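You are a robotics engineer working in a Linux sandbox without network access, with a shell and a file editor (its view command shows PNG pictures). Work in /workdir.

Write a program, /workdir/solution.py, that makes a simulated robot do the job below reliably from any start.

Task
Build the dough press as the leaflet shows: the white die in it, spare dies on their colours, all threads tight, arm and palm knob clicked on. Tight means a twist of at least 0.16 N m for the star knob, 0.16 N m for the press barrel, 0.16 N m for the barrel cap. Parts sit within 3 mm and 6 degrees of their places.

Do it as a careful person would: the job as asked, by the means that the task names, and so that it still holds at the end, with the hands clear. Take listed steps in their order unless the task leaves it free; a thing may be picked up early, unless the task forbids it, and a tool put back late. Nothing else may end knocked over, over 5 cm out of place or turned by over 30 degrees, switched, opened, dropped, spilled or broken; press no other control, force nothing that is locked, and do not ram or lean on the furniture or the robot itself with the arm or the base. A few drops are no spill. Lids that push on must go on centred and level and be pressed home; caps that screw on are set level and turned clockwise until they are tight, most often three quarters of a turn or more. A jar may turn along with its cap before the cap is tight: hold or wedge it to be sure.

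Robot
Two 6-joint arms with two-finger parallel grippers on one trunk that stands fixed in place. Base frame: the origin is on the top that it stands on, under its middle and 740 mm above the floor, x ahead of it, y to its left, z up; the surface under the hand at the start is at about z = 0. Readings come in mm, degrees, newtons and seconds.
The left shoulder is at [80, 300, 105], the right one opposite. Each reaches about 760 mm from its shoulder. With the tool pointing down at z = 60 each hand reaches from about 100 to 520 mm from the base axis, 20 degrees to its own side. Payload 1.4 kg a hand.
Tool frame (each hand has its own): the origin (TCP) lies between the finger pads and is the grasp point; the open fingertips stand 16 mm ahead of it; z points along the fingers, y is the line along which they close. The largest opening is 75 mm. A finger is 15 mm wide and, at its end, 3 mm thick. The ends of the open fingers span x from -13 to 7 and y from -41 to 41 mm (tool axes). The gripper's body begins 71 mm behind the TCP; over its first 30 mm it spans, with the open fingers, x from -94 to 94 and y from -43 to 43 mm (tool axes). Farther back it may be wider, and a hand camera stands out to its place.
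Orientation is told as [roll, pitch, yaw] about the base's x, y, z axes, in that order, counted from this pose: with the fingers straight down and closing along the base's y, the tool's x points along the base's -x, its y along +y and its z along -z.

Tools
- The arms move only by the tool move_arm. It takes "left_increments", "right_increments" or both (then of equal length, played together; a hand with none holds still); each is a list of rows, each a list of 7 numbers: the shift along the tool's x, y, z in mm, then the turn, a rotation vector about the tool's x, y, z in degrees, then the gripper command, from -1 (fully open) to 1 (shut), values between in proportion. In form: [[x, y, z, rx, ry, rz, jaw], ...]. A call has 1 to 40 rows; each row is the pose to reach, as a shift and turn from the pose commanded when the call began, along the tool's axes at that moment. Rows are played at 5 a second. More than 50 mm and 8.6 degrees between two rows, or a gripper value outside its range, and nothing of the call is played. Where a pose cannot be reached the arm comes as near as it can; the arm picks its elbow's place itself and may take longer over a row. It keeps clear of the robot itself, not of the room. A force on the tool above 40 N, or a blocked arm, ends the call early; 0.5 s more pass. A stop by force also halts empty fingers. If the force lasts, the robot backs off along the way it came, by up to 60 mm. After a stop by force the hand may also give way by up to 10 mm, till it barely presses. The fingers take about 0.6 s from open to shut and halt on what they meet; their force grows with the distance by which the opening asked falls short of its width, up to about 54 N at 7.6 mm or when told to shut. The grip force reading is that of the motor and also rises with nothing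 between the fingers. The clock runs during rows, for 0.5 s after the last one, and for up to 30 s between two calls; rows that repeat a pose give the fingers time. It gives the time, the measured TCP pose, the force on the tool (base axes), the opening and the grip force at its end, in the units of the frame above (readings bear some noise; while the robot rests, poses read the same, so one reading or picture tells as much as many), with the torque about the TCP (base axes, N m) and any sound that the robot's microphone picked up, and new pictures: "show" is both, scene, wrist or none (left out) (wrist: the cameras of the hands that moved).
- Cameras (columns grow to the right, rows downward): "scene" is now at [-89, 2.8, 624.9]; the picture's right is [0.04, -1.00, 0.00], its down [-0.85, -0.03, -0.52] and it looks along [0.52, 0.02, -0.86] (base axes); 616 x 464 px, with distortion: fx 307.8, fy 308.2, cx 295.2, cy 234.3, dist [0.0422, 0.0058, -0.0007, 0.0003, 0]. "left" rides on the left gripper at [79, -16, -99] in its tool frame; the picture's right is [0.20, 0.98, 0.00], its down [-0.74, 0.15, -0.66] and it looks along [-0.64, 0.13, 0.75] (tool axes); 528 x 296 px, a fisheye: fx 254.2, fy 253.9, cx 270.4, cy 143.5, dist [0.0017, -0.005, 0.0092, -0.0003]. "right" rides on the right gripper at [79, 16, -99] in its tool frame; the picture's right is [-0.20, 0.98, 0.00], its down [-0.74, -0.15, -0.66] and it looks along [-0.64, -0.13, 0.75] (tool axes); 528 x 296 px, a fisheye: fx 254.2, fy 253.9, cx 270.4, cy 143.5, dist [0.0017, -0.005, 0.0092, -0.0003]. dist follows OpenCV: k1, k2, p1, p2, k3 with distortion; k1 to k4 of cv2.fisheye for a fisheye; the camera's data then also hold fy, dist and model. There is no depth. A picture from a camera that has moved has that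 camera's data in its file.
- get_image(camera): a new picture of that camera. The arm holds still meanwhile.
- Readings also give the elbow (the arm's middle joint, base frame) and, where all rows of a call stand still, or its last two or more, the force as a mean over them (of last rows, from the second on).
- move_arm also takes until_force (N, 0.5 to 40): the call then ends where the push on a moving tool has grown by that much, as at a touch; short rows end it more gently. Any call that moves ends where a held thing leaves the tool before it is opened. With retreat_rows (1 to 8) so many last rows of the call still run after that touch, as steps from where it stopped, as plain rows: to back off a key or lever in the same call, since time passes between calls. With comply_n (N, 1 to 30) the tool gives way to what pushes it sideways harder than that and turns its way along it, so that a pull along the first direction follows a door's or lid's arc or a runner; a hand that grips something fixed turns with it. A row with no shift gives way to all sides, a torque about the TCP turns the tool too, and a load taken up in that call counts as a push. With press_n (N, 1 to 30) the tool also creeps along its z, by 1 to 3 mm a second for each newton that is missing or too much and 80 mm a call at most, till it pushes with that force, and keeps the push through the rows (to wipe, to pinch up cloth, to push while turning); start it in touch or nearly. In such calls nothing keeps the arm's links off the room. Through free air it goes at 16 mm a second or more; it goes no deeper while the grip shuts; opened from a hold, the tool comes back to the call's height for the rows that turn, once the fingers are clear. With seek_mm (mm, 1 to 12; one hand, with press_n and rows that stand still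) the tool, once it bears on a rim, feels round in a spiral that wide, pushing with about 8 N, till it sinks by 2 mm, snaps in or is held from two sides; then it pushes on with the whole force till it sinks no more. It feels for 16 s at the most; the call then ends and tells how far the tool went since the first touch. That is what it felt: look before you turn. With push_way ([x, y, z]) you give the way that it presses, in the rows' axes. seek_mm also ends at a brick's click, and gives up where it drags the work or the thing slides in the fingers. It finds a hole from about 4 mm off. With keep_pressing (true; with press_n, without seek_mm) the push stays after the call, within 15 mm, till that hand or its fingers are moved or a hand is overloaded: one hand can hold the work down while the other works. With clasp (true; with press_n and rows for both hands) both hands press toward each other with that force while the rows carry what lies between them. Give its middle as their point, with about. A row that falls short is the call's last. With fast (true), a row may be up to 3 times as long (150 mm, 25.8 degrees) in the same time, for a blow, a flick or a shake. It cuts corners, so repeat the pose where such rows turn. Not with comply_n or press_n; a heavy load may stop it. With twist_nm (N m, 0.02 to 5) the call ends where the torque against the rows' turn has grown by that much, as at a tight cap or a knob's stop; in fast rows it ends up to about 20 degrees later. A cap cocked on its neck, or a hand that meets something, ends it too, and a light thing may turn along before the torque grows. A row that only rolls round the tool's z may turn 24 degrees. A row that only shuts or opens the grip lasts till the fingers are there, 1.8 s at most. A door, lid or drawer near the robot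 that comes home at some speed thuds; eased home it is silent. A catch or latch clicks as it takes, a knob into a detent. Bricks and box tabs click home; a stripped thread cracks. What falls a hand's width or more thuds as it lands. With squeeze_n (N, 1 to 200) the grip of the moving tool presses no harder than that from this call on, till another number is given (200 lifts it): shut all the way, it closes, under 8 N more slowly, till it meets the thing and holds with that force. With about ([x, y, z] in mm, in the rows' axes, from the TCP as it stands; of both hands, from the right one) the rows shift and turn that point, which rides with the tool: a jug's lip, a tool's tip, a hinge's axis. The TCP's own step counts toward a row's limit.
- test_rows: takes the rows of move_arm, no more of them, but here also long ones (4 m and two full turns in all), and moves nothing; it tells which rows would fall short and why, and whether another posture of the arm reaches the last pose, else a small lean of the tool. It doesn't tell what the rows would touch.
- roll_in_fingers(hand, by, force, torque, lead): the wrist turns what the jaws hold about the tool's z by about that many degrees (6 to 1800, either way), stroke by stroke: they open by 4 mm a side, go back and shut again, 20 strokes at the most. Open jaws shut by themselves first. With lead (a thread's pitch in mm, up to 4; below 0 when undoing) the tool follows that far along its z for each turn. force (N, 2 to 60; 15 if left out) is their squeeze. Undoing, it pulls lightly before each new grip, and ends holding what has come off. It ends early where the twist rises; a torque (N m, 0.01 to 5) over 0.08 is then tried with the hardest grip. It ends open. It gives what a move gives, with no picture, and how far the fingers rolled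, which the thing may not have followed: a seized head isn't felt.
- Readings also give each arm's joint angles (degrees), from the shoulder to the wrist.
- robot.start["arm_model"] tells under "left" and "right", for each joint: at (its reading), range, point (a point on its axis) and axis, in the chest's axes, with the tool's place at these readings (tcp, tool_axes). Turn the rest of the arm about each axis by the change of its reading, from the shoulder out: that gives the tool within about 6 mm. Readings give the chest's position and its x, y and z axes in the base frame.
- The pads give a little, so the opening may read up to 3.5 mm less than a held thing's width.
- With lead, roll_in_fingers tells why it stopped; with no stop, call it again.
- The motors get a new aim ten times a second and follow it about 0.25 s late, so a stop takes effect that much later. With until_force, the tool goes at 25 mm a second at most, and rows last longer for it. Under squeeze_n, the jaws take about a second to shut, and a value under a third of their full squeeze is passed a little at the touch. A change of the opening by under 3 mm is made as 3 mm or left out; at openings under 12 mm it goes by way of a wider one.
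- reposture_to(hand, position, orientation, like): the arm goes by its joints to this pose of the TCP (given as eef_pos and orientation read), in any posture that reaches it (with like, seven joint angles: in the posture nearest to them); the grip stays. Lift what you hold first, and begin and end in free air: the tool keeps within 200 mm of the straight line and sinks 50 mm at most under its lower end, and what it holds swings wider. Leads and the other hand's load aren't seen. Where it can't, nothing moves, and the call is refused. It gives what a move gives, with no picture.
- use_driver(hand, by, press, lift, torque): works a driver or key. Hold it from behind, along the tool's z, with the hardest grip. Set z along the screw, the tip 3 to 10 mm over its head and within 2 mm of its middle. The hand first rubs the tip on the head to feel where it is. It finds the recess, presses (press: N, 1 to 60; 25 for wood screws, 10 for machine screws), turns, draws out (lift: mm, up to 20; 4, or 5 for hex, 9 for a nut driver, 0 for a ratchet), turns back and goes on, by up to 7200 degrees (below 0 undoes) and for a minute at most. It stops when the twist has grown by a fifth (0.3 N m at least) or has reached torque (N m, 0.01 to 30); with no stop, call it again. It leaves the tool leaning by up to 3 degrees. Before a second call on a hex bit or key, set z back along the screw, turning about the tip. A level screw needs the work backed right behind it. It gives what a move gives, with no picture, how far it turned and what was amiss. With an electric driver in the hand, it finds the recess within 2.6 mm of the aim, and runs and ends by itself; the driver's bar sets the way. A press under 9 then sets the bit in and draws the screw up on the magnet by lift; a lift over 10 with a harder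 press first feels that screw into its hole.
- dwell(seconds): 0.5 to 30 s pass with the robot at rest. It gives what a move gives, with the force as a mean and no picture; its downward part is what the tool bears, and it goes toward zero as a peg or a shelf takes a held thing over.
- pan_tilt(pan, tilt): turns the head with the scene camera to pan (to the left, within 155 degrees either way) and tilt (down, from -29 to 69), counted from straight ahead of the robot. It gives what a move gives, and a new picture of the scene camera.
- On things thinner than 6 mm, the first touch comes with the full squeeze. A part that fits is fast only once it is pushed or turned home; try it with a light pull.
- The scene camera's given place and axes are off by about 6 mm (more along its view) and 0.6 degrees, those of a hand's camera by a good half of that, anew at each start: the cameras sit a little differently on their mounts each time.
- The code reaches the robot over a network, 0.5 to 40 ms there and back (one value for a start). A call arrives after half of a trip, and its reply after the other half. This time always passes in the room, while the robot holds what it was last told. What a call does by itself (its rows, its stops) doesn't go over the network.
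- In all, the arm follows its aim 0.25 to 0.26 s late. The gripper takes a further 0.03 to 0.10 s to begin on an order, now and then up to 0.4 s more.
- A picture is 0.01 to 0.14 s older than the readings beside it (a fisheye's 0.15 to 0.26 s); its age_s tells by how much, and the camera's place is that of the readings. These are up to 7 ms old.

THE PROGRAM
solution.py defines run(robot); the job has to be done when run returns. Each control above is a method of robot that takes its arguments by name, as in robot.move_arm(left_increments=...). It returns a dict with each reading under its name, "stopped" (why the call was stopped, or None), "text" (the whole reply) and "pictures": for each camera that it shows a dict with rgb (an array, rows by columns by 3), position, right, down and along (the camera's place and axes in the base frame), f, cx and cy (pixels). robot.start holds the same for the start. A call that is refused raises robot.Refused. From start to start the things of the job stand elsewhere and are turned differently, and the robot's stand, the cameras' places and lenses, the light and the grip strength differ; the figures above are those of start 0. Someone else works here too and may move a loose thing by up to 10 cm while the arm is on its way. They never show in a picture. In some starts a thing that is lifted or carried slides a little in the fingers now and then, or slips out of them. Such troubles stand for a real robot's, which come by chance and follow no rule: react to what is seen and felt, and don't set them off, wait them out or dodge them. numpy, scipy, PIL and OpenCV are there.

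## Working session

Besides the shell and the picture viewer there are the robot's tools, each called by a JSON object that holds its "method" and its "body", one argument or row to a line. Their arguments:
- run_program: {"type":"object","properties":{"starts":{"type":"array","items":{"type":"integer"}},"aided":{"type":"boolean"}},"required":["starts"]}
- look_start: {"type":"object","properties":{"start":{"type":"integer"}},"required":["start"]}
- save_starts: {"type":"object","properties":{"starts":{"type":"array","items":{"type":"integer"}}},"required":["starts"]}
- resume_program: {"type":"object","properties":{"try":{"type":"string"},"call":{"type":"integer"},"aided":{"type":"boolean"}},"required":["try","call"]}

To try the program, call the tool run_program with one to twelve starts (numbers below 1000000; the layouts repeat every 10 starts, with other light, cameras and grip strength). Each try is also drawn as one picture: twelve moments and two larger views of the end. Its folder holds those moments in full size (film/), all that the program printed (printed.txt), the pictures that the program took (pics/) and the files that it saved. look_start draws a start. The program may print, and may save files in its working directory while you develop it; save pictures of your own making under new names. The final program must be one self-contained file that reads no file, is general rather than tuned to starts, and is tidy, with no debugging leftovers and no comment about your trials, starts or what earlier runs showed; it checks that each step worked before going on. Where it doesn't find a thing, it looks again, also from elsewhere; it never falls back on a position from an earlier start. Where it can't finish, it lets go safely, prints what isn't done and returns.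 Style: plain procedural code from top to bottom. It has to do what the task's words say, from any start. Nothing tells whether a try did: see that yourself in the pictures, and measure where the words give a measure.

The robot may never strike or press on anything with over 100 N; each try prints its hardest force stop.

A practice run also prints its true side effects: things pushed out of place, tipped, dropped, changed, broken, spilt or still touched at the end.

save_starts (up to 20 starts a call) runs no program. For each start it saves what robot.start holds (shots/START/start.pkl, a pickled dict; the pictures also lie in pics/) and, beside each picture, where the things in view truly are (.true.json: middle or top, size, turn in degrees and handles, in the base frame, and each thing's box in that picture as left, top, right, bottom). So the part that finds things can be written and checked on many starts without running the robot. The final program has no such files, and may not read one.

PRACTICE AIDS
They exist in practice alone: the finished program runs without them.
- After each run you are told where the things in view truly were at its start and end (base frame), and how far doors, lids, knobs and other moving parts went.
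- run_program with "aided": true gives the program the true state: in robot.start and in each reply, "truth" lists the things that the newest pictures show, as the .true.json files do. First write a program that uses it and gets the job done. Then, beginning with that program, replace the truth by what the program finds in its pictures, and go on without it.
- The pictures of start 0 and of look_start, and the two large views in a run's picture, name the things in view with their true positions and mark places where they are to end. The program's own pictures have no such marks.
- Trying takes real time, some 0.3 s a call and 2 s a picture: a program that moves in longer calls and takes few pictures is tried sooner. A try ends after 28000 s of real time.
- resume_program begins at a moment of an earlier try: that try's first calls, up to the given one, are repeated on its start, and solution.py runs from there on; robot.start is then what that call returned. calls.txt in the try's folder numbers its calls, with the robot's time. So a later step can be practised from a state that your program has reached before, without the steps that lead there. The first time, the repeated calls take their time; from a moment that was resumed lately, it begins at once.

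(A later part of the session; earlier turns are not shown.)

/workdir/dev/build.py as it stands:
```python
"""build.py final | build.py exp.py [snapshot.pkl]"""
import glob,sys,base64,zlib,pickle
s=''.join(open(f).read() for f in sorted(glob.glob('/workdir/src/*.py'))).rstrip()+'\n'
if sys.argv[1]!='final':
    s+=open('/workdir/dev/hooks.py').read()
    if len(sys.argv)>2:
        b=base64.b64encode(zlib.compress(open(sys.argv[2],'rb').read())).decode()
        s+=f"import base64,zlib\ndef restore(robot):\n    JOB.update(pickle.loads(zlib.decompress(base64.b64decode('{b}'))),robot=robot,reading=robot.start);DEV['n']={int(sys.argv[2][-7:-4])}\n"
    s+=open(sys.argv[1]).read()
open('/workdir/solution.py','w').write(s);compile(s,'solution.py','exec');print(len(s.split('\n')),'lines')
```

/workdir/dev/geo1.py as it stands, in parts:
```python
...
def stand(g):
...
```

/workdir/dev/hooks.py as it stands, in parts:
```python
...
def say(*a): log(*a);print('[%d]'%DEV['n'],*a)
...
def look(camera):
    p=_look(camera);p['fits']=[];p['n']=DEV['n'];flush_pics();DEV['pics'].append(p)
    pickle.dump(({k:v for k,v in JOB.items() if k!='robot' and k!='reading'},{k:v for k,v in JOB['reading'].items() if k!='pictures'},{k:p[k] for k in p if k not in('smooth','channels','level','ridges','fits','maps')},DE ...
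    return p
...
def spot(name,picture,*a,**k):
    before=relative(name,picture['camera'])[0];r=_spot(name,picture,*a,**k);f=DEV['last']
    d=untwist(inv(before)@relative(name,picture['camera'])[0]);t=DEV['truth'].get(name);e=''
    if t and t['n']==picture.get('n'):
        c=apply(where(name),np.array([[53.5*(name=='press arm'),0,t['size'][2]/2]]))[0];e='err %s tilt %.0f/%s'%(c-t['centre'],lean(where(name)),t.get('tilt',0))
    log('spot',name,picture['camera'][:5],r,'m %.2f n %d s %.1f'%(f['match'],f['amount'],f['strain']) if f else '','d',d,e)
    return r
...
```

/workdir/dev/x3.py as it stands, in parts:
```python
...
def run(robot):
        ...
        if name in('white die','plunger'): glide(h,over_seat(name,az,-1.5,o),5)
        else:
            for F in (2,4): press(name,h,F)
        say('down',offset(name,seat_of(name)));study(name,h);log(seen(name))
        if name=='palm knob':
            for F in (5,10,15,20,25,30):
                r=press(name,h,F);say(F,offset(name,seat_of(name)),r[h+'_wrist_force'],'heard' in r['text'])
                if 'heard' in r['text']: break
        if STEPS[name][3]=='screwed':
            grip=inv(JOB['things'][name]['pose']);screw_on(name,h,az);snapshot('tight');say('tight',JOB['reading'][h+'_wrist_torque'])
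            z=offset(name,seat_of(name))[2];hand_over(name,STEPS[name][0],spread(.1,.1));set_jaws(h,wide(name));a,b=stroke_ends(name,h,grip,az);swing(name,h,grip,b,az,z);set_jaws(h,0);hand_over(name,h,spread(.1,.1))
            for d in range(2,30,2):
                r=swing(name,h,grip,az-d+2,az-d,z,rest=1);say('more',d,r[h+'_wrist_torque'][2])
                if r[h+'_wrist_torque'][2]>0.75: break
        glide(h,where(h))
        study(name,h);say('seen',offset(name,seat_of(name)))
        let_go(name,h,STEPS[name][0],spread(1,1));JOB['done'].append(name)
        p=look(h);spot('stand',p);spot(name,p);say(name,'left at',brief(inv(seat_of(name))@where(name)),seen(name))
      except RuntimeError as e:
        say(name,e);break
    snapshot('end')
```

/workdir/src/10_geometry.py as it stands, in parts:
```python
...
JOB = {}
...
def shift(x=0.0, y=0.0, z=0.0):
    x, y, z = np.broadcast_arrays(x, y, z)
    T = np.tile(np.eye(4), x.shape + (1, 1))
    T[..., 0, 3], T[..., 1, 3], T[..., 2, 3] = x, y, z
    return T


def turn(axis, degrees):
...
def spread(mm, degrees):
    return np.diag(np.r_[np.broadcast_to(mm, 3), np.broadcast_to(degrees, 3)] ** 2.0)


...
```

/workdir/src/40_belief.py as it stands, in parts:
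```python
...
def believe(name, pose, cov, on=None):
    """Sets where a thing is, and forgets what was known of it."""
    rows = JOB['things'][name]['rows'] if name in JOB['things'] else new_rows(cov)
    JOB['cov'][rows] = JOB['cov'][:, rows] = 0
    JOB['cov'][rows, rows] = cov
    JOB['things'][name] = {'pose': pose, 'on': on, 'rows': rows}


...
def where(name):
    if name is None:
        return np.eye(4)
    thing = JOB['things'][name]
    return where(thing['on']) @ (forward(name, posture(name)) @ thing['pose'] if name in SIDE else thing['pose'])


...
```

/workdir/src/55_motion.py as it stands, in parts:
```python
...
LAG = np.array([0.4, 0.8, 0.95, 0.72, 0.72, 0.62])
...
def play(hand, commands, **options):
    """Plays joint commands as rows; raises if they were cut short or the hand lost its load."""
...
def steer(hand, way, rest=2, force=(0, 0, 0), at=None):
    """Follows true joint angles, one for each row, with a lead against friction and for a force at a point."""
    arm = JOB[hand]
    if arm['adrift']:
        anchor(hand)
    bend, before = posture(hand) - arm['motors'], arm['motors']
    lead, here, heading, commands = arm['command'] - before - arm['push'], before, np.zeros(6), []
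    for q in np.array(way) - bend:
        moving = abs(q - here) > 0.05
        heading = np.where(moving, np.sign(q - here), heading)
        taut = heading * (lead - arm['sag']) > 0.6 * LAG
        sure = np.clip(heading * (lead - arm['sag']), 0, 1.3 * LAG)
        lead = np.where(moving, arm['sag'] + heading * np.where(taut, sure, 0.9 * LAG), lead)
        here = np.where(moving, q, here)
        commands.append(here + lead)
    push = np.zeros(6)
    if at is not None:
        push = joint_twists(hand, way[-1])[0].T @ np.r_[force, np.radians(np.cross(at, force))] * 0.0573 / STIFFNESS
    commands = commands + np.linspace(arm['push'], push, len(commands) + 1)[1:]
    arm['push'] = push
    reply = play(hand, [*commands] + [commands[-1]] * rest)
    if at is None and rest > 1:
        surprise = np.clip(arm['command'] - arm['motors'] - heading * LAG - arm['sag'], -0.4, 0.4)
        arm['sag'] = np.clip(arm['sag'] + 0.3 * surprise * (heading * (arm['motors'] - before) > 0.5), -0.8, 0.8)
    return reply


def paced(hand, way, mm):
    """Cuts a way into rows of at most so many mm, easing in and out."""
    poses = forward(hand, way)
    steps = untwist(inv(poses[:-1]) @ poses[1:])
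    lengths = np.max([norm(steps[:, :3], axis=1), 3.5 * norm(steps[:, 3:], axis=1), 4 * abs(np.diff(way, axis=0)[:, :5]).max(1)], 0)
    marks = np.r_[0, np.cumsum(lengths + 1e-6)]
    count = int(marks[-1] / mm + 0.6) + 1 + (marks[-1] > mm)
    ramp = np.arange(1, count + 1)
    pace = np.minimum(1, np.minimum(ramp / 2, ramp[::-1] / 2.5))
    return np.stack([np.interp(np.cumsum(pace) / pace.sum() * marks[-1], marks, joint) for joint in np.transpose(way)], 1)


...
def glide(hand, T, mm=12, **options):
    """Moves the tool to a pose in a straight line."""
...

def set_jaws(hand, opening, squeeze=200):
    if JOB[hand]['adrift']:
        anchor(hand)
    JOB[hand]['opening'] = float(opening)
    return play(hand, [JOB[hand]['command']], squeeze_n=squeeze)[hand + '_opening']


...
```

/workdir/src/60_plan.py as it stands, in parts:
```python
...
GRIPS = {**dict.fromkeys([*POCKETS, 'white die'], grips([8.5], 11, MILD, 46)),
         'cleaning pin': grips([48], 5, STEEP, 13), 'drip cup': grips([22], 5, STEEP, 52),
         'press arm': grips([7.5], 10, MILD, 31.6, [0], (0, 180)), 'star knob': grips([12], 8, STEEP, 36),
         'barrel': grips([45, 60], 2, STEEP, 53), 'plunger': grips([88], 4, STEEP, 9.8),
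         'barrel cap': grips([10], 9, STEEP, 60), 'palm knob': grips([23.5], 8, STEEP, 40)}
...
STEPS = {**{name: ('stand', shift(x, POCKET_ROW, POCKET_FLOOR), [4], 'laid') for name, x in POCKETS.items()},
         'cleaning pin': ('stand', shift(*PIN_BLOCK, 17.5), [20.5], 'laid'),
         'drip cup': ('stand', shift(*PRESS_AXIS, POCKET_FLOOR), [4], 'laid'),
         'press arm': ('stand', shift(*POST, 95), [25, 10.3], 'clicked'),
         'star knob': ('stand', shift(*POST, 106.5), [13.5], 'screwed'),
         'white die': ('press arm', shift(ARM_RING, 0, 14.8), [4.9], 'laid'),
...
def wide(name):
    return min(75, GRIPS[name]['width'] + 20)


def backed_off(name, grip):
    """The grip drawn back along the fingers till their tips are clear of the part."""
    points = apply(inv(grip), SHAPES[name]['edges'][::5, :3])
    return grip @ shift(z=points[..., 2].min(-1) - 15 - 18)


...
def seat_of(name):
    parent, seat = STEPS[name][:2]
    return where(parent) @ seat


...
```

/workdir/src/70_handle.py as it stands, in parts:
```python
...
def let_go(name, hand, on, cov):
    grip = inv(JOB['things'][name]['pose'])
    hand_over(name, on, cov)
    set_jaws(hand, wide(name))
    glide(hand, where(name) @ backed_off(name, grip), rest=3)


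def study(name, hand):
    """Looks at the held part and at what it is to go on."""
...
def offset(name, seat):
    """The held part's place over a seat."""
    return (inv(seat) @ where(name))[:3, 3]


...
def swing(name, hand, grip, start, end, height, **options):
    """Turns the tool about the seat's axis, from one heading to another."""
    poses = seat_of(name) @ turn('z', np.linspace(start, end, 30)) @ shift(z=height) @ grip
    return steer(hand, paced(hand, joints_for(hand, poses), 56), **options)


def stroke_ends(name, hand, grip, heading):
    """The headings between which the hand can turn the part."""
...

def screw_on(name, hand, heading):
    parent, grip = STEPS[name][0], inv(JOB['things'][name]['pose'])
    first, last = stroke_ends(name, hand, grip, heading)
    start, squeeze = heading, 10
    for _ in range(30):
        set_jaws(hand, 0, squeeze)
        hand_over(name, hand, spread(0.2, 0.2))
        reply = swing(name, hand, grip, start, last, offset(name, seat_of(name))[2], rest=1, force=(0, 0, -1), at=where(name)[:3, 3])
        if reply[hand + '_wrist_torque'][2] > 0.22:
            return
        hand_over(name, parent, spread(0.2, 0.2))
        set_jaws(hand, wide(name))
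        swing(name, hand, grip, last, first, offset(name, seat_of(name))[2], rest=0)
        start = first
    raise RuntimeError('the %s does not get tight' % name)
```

```bash
cd /workdir/runs/012_start11; grep "swing" log.txt | cut -c1-260; awk -F'[][ ]' '$2>=158 && $2<=169' log.txt | cut -c1-260; tail -12 log.txt | cut -c1-520
```

```text
[125 213s]       swing -110 short 1.2 [0.3 0.  8. ] [-0.3  0.1  8. ] tq [-0.21, 0.0, 0.08] grip 12.9 lead [-0.4  0.7 -0.6  0.5  0.7 -1.8]
[129 224s]       swing -220 short 1.0 [-0.5  0.8  5.9] [-0.7 -1.5  7.1] tq [-0.25, -0.09, 0.09] grip 12.8 lead [-0.6  0.6 -0.8  0.7  0.5 -1.7]
[133 234s]       swing -220 short 1.0 [-1.2  0.6  5.2] [ 1.2 -0.   6.3] tq [-0.13, -0.04, 0.06] grip 9.9 lead [-0.5  0.7 -0.8  0.7  0.7 -1.7]
[137 246s]       swing -220 short 0.9 [-1.1  0.9  3.6] [-1.7  0.4  5.3] tq [-0.1, -0.01, 0.1] grip 10.5 lead [-0.3  0.6 -0.9  0.7  0.9 -1.3]
[141 256s]       swing -220 short 1.4 [-1.4  0.8  4.1] [ 0.9 -2.   4.3] tq [-0.2, -0.05, 0.07] grip 14.1 lead [-0.7  0.7 -0.6  0.7  0.5 -2.2]
[145 267s]       swing -220 short 1.0 [-1.   0.8  3.4] [-0.   1.   3.8] tq [-0.18, -0.14, 0.07] grip 13.1 lead [-0.6  0.6 -0.6  0.5  0.6 -1.7]
[149 278s]       swing -220 short 1.2 [-0.8  0.6  2.4] [-1.  -1.7  2.9] tq [-0.04, 0.13, 0.12] grip 9.3 lead [-0.6  0.9 -0.9  0.9  0.5 -1.8]
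[153 288s]       swing -220 short 1.3 [-1.4  0.7  1.2] [ 1.5 -0.3  1.9] tq [-0.22, -0.03, 0.07] grip 13.0 lead [-0.7  0.5 -0.6  0.6  0.6 -2.1]
[157 299s]       swing -220 short 1.1 [-1.3  0.9 -0.3] [-1.5  0.3  1.1] tq [-0.21, -0.01, 0.11] grip 12.0 lead [-0.7  0.6 -0.8  0.7  0.5 -1.9]
[161 310s]       swing -220 short 1.0 [-1.2  0.8 -1.6] [ 0.4 -2.4  0.3] tq [-0.1, -0.08, 0.12] grip 14.4 lead [-0.7  0.6 -1.   0.9  0.5 -1.8]
[165 321s]       swing -220 short 1.8 [ 0.7 -0.  -2. ] [-0.7  2.9 -0.8] tq [-0.04, -0.06, 0.37] grip 11.1 lead [-0.3  0.3 -0.6  0.7  0.5 -2.3]
[169 327s]       swing -2 short 1.9 [ 0.7 -0.2 -2.5] [-0.6  2.8 -0.8] tq [0.01, -0.07, 0.35] grip 52.1 lead [ 0.1 -0.9 -0.9 -0.7 -0.5 -2.2]
[170 328s]       swing -2 short 3.8 [ 0.6 -0.4 -2.5] [-0.8  2.9 -0.8] tq [0.16, -0.06, 0.69] grip 52.1 lead [ 0.4 -1.2 -1.  -0.7 -0.9 -4.4]
[171 329s]       swing -2 short 3.5 [ 0.6 -0.7 -2.2] [-0.9  3.  -0.4] tq [-0.02, -0.05, 0.62] grip 52.0 lead [ 0.7 -1.3 -1.1  0.5 -1.3 -4.1]
[172 330s]       swing -2 short 2.9 [ 0.4 -0.5 -2.1] [-0.5  3.1 -0.3] tq [-0.06, 0.0, 0.52] grip 51.4 lead [ 0.5 -1.3 -1.1  0.5 -1.6 -3.7]
[173 331s]       swing -2 short 2.4 [ 0.1 -0.4 -2.1] [-0.2  3.4 -0.3] tq [0.05, -0.13, 0.41] grip 50.3 lead [ 0.5 -1.3 -1.1  0.5 -1.4 -3.2]
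[174 332s]       swing -2 short 1.1 [-0.4 -0.1 -2. ] [ 0.5  3.8 -0.2] tq [0.06, 0.0, 0.27] grip 49.4 lead [ 0.4 -1.3 -1.1  0.7 -1.3 -2.1]
[175 333s]       swing -2 short 1.8 [-0.5 -0.2 -2. ] [ 0.5  3.9 -0.2] tq [0.0, -0.06, 0.46] grip 48.2 lead [ 0.5 -1.3 -1.1  0.9 -1.4 -2.7]
[176 334s]       swing -2 short 3.4 [-0.4 -0.2 -2. ] [ 0.5  3.8 -0.2] tq [0.05, -0.09, 0.68] grip 48.1 lead [ 0.5 -1.3 -1.1  1.1 -1.7 -4.2]
[177 335s]       swing -2 short 4.1 [-0.6 -0.1 -2. ] [ 0.7  3.9 -0.2] tq [0.08, -0.18, 0.78] grip 48.6 lead [ 0.6 -1.3 -1.1  1.3 -1.7 -4.8]
[158 300s]    move l 1 {'fast': False, 'squeeze_n': 200} [269.4 135.5 126.7] e [  40.   -1.  104.   82.   81. -106.] F [-4.1, 1.8, -2.0] [-0.05, 0.01, 0.06] op 55.5 
[159 304s]    move l 16 {'fast': True} [269.4 138.2 126.2] e [ 35.  -1. 104.  81. 101. 107.] F [-4.6, 2.7, -4.1] [0.02, -0.08, -0.04] op 55.5 
[160 306s]    move l 1 {'fast': False, 'squeeze_n': 10} [269.7 136.1 126.3] e [ 35.  -1. 104.  81. 101. 110.] F [-2.7, 1.0, -0.3] [0.03, -0.12, -0.02] op 35.1 
[161 310s]    move l 17 {'fast': True} [269.5 135.3 125.4] e [  40.   -1.  104.   81.   81. -105.] F [-3.8, 3.2, 1.7] [-0.1, -0.08, 0.12] op 35.1 
[161 310s]       swing -220 short 1.0 [-1.2  0.8 -1.6] [ 0.4 -2.4  0.3] tq [-0.1, -0.08, 0.12] grip 14.4 lead [-0.7  0.6 -1.   0.9  0.5 -1.8]
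[162 311s]    move l 1 {'fast': False, 'squeeze_n': 200} [268.8 136.  125.4] e [  40.   -1.  104.   81.   81. -106.] F [-5.0, 3.1, -3.4] [-0.04, 0.0, 0.06] op 56.2 
[163 315s]    move l 16 {'fast': True} [269.8 138.4 125.8] e [ 35.  -1. 104.  80. 101. 107.] F [-5.9, 2.6, -4.5] [0.0, -0.04, -0.05] op 56.2 
[164 317s]    move l 1 {'fast': False, 'squeeze_n': 10} [269.9 136.4 126.1] e [ 35.  -1. 104.  81. 101. 109.] F [-4.2, 2.0, -0.2] [0.03, -0.12, -0.03] op 35.5 
[165 321s]    move l 17 {'fast': True} [271.  136.3 125.1] e [  40.   -0.  104.   81.   81. -105.] F [-6.1, 2.6, 0.5] [-0.04, -0.06, 0.37] op 34.8 
[165 321s]       swing -220 short 1.8 [ 0.7 -0.  -2. ] [-0.7  2.9 -0.8] tq [-0.04, -0.06, 0.37] grip 11.1 lead [-0.3  0.3 -0.6  0.7  0.5 -2.3]
[165 321s] SNAP tight
[165 321s] tight [-0.04, -0.06, 0.37]
[166 322s]    move l 1 {'fast': False, 'squeeze_n': 200} [270.3 136.5 125.2] e [  40.   -0.  104.   82.   81. -106.] F [-4.4, 2.8, -4.3] [-0.1, -0.05, 0.05] op 55.9 
[167 325s]    move l 11 {'fast': True} [272.1 138.1 123.1] e [ 38.  -0. 105.  67.  91.   2.] F [0.6, -2.0, 1.3] [0.03, 0.09, -0.08] op 55.9 
[168 326s]    move l 1 {'fast': False, 'squeeze_n': 200} [269.6 136.3 124.5] e [ 38.  -1. 105.  67.  91.   2.] F [-1.1, 0.2, 3.0] [-0.08, 0.02, -0.11] op 34.8 
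[169 327s]    move l 2 {'fast': False} [268.4 134.6 125. ] e [ 38.  -1. 105.  67.  90.   2.] F [-1.0, 0.6, -6.7] [0.01, -0.07, 0.35] op 34.8 
[169 327s]       swing -2 short 1.9 [ 0.7 -0.2 -2.5] [-0.6  2.8 -0.8] tq [0.01, -0.07, 0.35] grip 52.1 lead [ 0.1 -0.9 -0.9 -0.7 -0.5 -2.2]
[169 327s] more 2 0.35
[177 335s]       swing -2 short 4.1 [-0.6 -0.1 -2. ] [ 0.7  3.9 -0.2] tq [0.08, -0.18, 0.78] grip 48.6 lead [ 0.6 -1.3 -1.1  1.3 -1.7 -4.8]
[177 335s] more 18 0.78
[178 336s]    move l 3 {'fast': False} [270.6 135.9 125. ] e [ 39.  -1. 105.  67.  88. -11.] F [-0.5, 1.9, -8.3] [0.0, -0.07, 0.77] op 34.0 
[178 336s]       want [ 0.7  3.9 -0.2] got [ 0.7  3.9 -0.2] tilt [0.7 0.5] f 0 lead [ 0.6 -1.3 -1.1  1.3 -1.6 -4.7]
[179 336s] spot star knob left  False m 0.47 n 60 s 1.9 d [ 0.  0. -0.  0. -0.  0.] err [ 4.2 -1.2 -1.3] tilt 1/0
[179 336s] spot stand left  True m 0.79 n 422 s 0.2 d [-0.3 -0.1  0.  -0.   0.  -0. ] err [ 0.7 -0.9  0.1] tilt 0/0
[179 336s] spot press arm left  True m 0.69 n 116 s 1.5 d [-0.   0.3  0.2 -0.1  0.1 -0.1] err [ 0.5 -0.2  0.6] tilt 1/0
[179 336s] seen [ 1.   3.6 -0.4]
[180 338s]    move l 1 {'fast': False, 'squeeze_n': 200} [271.3 135.8 124.3] e [ 39.  -1. 105.  67.  88. -11.] F [-0.2, -0.2, -0.1] [0.02, -0.03, 0.04] op 55.9 left hand out of reach, approached as far as the arm can: row 1 (row 1: the arm can't take that pose from this posture; short by 0.0 mm and 6.0 degrees)
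[180 338s] star knob the left arm stopped: a pose was out of reach
[180 338s] SNAP end
[180 338s] real 292 s, sim 338 s, cpu 2 s
```

```bash
cd /workdir
python3 - <<'E'
p='src/55_motion.py';s=open(p).read()
s=s.replace("""    lead, here, heading, commands = arm['command'] - before - arm['push'], before, np.zeros(6), []
""","""    lead = arm['sag'] + np.clip(arm['command'] - before - arm['push'] - arm['sag'], -1.3 * LAG, 1.3 * LAG)
    here, heading, commands = before, np.zeros(6), []
""").replace("""        taut = heading * (lead - arm['sag']) > 0.6 * LAG
        sure = np.clip(heading * (lead - arm['sag']), 0, 1.3 * LAG)
        lead = np.where(moving, arm['sag'] + heading * np.where(taut, sure, 0.9 * LAG), lead)
""","""        lead = np.where(moving & (heading * (lead - arm['sag']) < 0.6 * LAG), arm['sag'] + 0.9 * heading * LAG, lead)
""").replace("3.5 * norm(steps","3 * norm(steps")
s=s.replace('''def set_jaws(''','''def relax(hand):
    """Lets the arm stop pushing."""
    arm = JOB[hand]
    arm['push'] = np.zeros(6)
    play(hand, [arm['motors'] + arm['sag']])


def set_jaws(''')
open(p,'w').write(s)
p='src/70_handle.py';s=open(p).read()
a=s.index("def screw_on(")
s=s[:a]+'''def screw_on(name, hand, heading):
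    """Turns the part in strokes with a light grip, which slips and so limits the twist, till that twist is felt."""
    parent, seat = STEPS[name][:2]
    grip, height = inv(JOB['things'][name]['pose']), offset(name, seat_of(name))[2]
    first, last = stroke_ends(name, hand, grip, heading)
    start, squeeze, torque = heading, 500 / GRIPS[name]['width'], 0
    believe(name, seat @ shift(z=height), spread((0.4, 0.4, 2), 0.7), parent)
    for _ in range(30):
        set_jaws(hand, 0, squeeze)
        reply = swing(name, hand, grip, start, last, height, rest=1, force=(0, 0, -1), at=where(name)[:3, 3])
        height = max(0, min(height, (inv(seat_of(name)) @ where(hand) @ inv(grip))[2, 3] + 0.5))
        torque = reply[hand + '_wrist_torque'][2]
        set_jaws(hand, wide(name))
        if torque > 0.36:
            break
        if torque > 0.22:
            squeeze *= 1.4
        start = first
        swing(name, hand, grip, last, start, height, rest=0)
    swing(name, hand, grip, last, heading, height, rest=0)
    glide(hand, seat_of(name) @ turn('z', heading) @ shift(z=height) @ backed_off(name, grip), rest=3)
    JOB['things'][name]['pose'] = seat @ shift(z=height)
    return torque > 0.36


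'''
open(p,'w').write(s)
p='dev/x3.py';s=open(p).read()
a=s.index("        if STEPS[name][3]=='screwed':");b=s.index("        p=look(h);spot('stand',p)")
s=s[:a]+'''        if STEPS[name][3]=='screwed': say('tight',screw_on(name,h,az))
        else:
            relax(h);study(name,h);say('seen',offset(name,seat_of(name)))
            let_go(name,h,STEPS[name][0],spread(1,1))
        JOB['done'].append(name)
'''+s[b:]
open(p,'w').write(s)
E
python3 dev/build.py dev/x3.py runs/010_start11/snap115.pkl
```

```text
1311 lines
```

{"method": "resume_program", "body": {
  "try": "010_start11",
  "call": 115,
  "aided": true
}}

```text
start 11: the program ran to its end; ended at 328 s after 58 calls; force stops 0; side effects: none; picture: runs/013_start11/film.png
truly, at the start (base frame, mm): dough press stand middle [233.0, 76.0, 60.0], turned -90.0 degrees; green press die middle [274.0, 502.0, 14.0], turned 163.0 degrees; white press die middle [361.0, 187.0, 6.0], turned -29.0 degrees; red press die middle [349.0, 378.0, 14.0], turned 107.0 degrees; blue press die middle [508.0, 375.0, 7.0], turned -45.0 degrees; yellow press die middle [260.0, 379.0, 14.0], turned -180.0 degrees; steel drip cup middle [417.0, 588.0, 17.0], turned 47.0 degrees; cleaning pin middle [183.0, 297.0, 39.0], turned -180.0 degrees; press plunger middle [368.0, -33.0, 58.0], turned -30.0 degrees; press arm middle [283.0, -128.0, 18.0], turned -13.0 degrees; star knob middle [1.0, -123.0, 10.0], turned 173.0 degrees; press barrel middle [398.0, -435.0, 29.0], turned -47.0 degrees; palm knob middle [92.0, -57.0, 17.0], turned -101.0 degrees; die board middle [260.0, 379.0, 15.0], turned -90.0 degrees; press parts board middle [260.0, -206.0, 4.0], turned -90.0 degrees; dough press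 leaflet middle [529.0, 97.0, 133.0], turned -89.0 degrees
truly, at the end (base frame, mm): dough press stand middle [233.0, 77.0, 60.0], turned -91.0 degrees; green press die middle [274.0, 502.0, 14.0], turned 163.0 degrees; white press die middle [361.0, 187.0, 6.0], turned -29.0 degrees; red press die middle [349.0, 378.0, 14.0], turned 107.0 degrees; blue press die middle [508.0, 375.0, 7.0], turned -45.0 degrees; yellow press die middle [260.0, 379.0, 14.0], turned 180.0 degrees; steel drip cup middle [270.0, 45.0, 29.0], turned -41.0 degrees; cleaning pin middle [278.0, -36.0, 48.0], turned 89.0 degrees; press plunger middle [368.0, -33.0, 58.0], turned -30.0 degrees; press arm middle [269.0, 83.0, 105.0], turned -91.0 degrees; star knob middle [270.0, 136.0, 117.0], turned 170.0 degrees; press barrel middle [398.0, -435.0, 29.0], turned -47.0 degrees; barrel cap middle [159.0, -403.0, 8.0], turned -2.0 degrees; palm knob middle [92.0, -57.0, 17.0], turned -101.0 degrees; dough press leaflet middle [529.0, 97.0, 133.0], turned -89.0 degrees; die board middle [260.0, 379.0, 15.0], turned -90.0 degrees
[120] star knob left in True 4 [-0.1 -0.4  8.8]
[122] down [ 0.1 -0.2  8.7]
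[172] tight True
[173] star knob left at (0.0 0.0 0.0 | -0.0 -0.0 yaw 0.0) star knob c=[270.0, 136.0, 117.0] yaw 170.0 tilt 0 (call 173)
[173] white die found no grip for the white die
[173] real 245 s, sim 328 s, cpu 3 s
```

```bash
cd /workdir && ls src dev runs && wc -l src/* dev/*.py
```

```text
dev:
an3.py
an3_005_start15.pkl
an3_005_start3.pkl
an4.py
base.py
build.py
crop.py
data.py
e1.py
e2.py
e3.py
e4.py
geo1.py
geo2.py
geo3.py
geo4.py
geo5.py
hooks.py
lib.py
mont.py
parts.py
stand_fit.pkl
t1.py
t2.py
t3.py
t4.py
t5.py
t6.py
t7.py
t8.py
vis.py
x1.py
x2.py
x3.py

runs:
002_start1
003_start3
004_start3
005_start15
005_start3
006_start20
007_start21
007_start22
007_start23
007_start24
007_start25
008_start26
008_start27
008_start28
008_start29
009_start10
010_start10
010_start11
010_start13
010_start17
011_start11
012_start11
013_start11

src:
10_geometry.py
20_shapes.py
30_vision.py
40_belief.py
45_look.py
50_room.py
55_motion.py
60_plan.py
70_handle.py
   129 src/10_geometry.py
   159 src/20_shapes.py
   163 src/30_vision.py
   151 src/40_belief.py
    28 src/45_look.py
    97 src/50_room.py
   127 src/55_motion.py
   138 src/60_plan.py
   186 src/70_handle.py
    23 dev/an3.py
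    31 dev/an4.py
   115 dev/base.py
    10 dev/build.py
     6 dev/crop.py
    14 dev/data.py
    17 dev/e1.py
    19 dev/e2.py
    41 dev/e3.py
    57 dev/e4.py
    55 dev/geo1.py
    17 dev/geo2.py
    51 dev/geo3.py
    13 dev/geo4.py
    43 dev/geo5.py
    99 dev/hooks.py
    34 dev/lib.py
    19 dev/mont.py
    16 dev/parts.py
    20 dev/t1.py
    14 dev/t2.py
    15 dev/t3.py
    18 dev/t4.py
    10 dev/t5.py
    12 dev/t6.py
    17 dev/t7.py
    27 dev/t8.py
   240 dev/vis.py
    31 dev/x1.py
    36 dev/x2.py
    32 dev/x3.py
  2330 total
```

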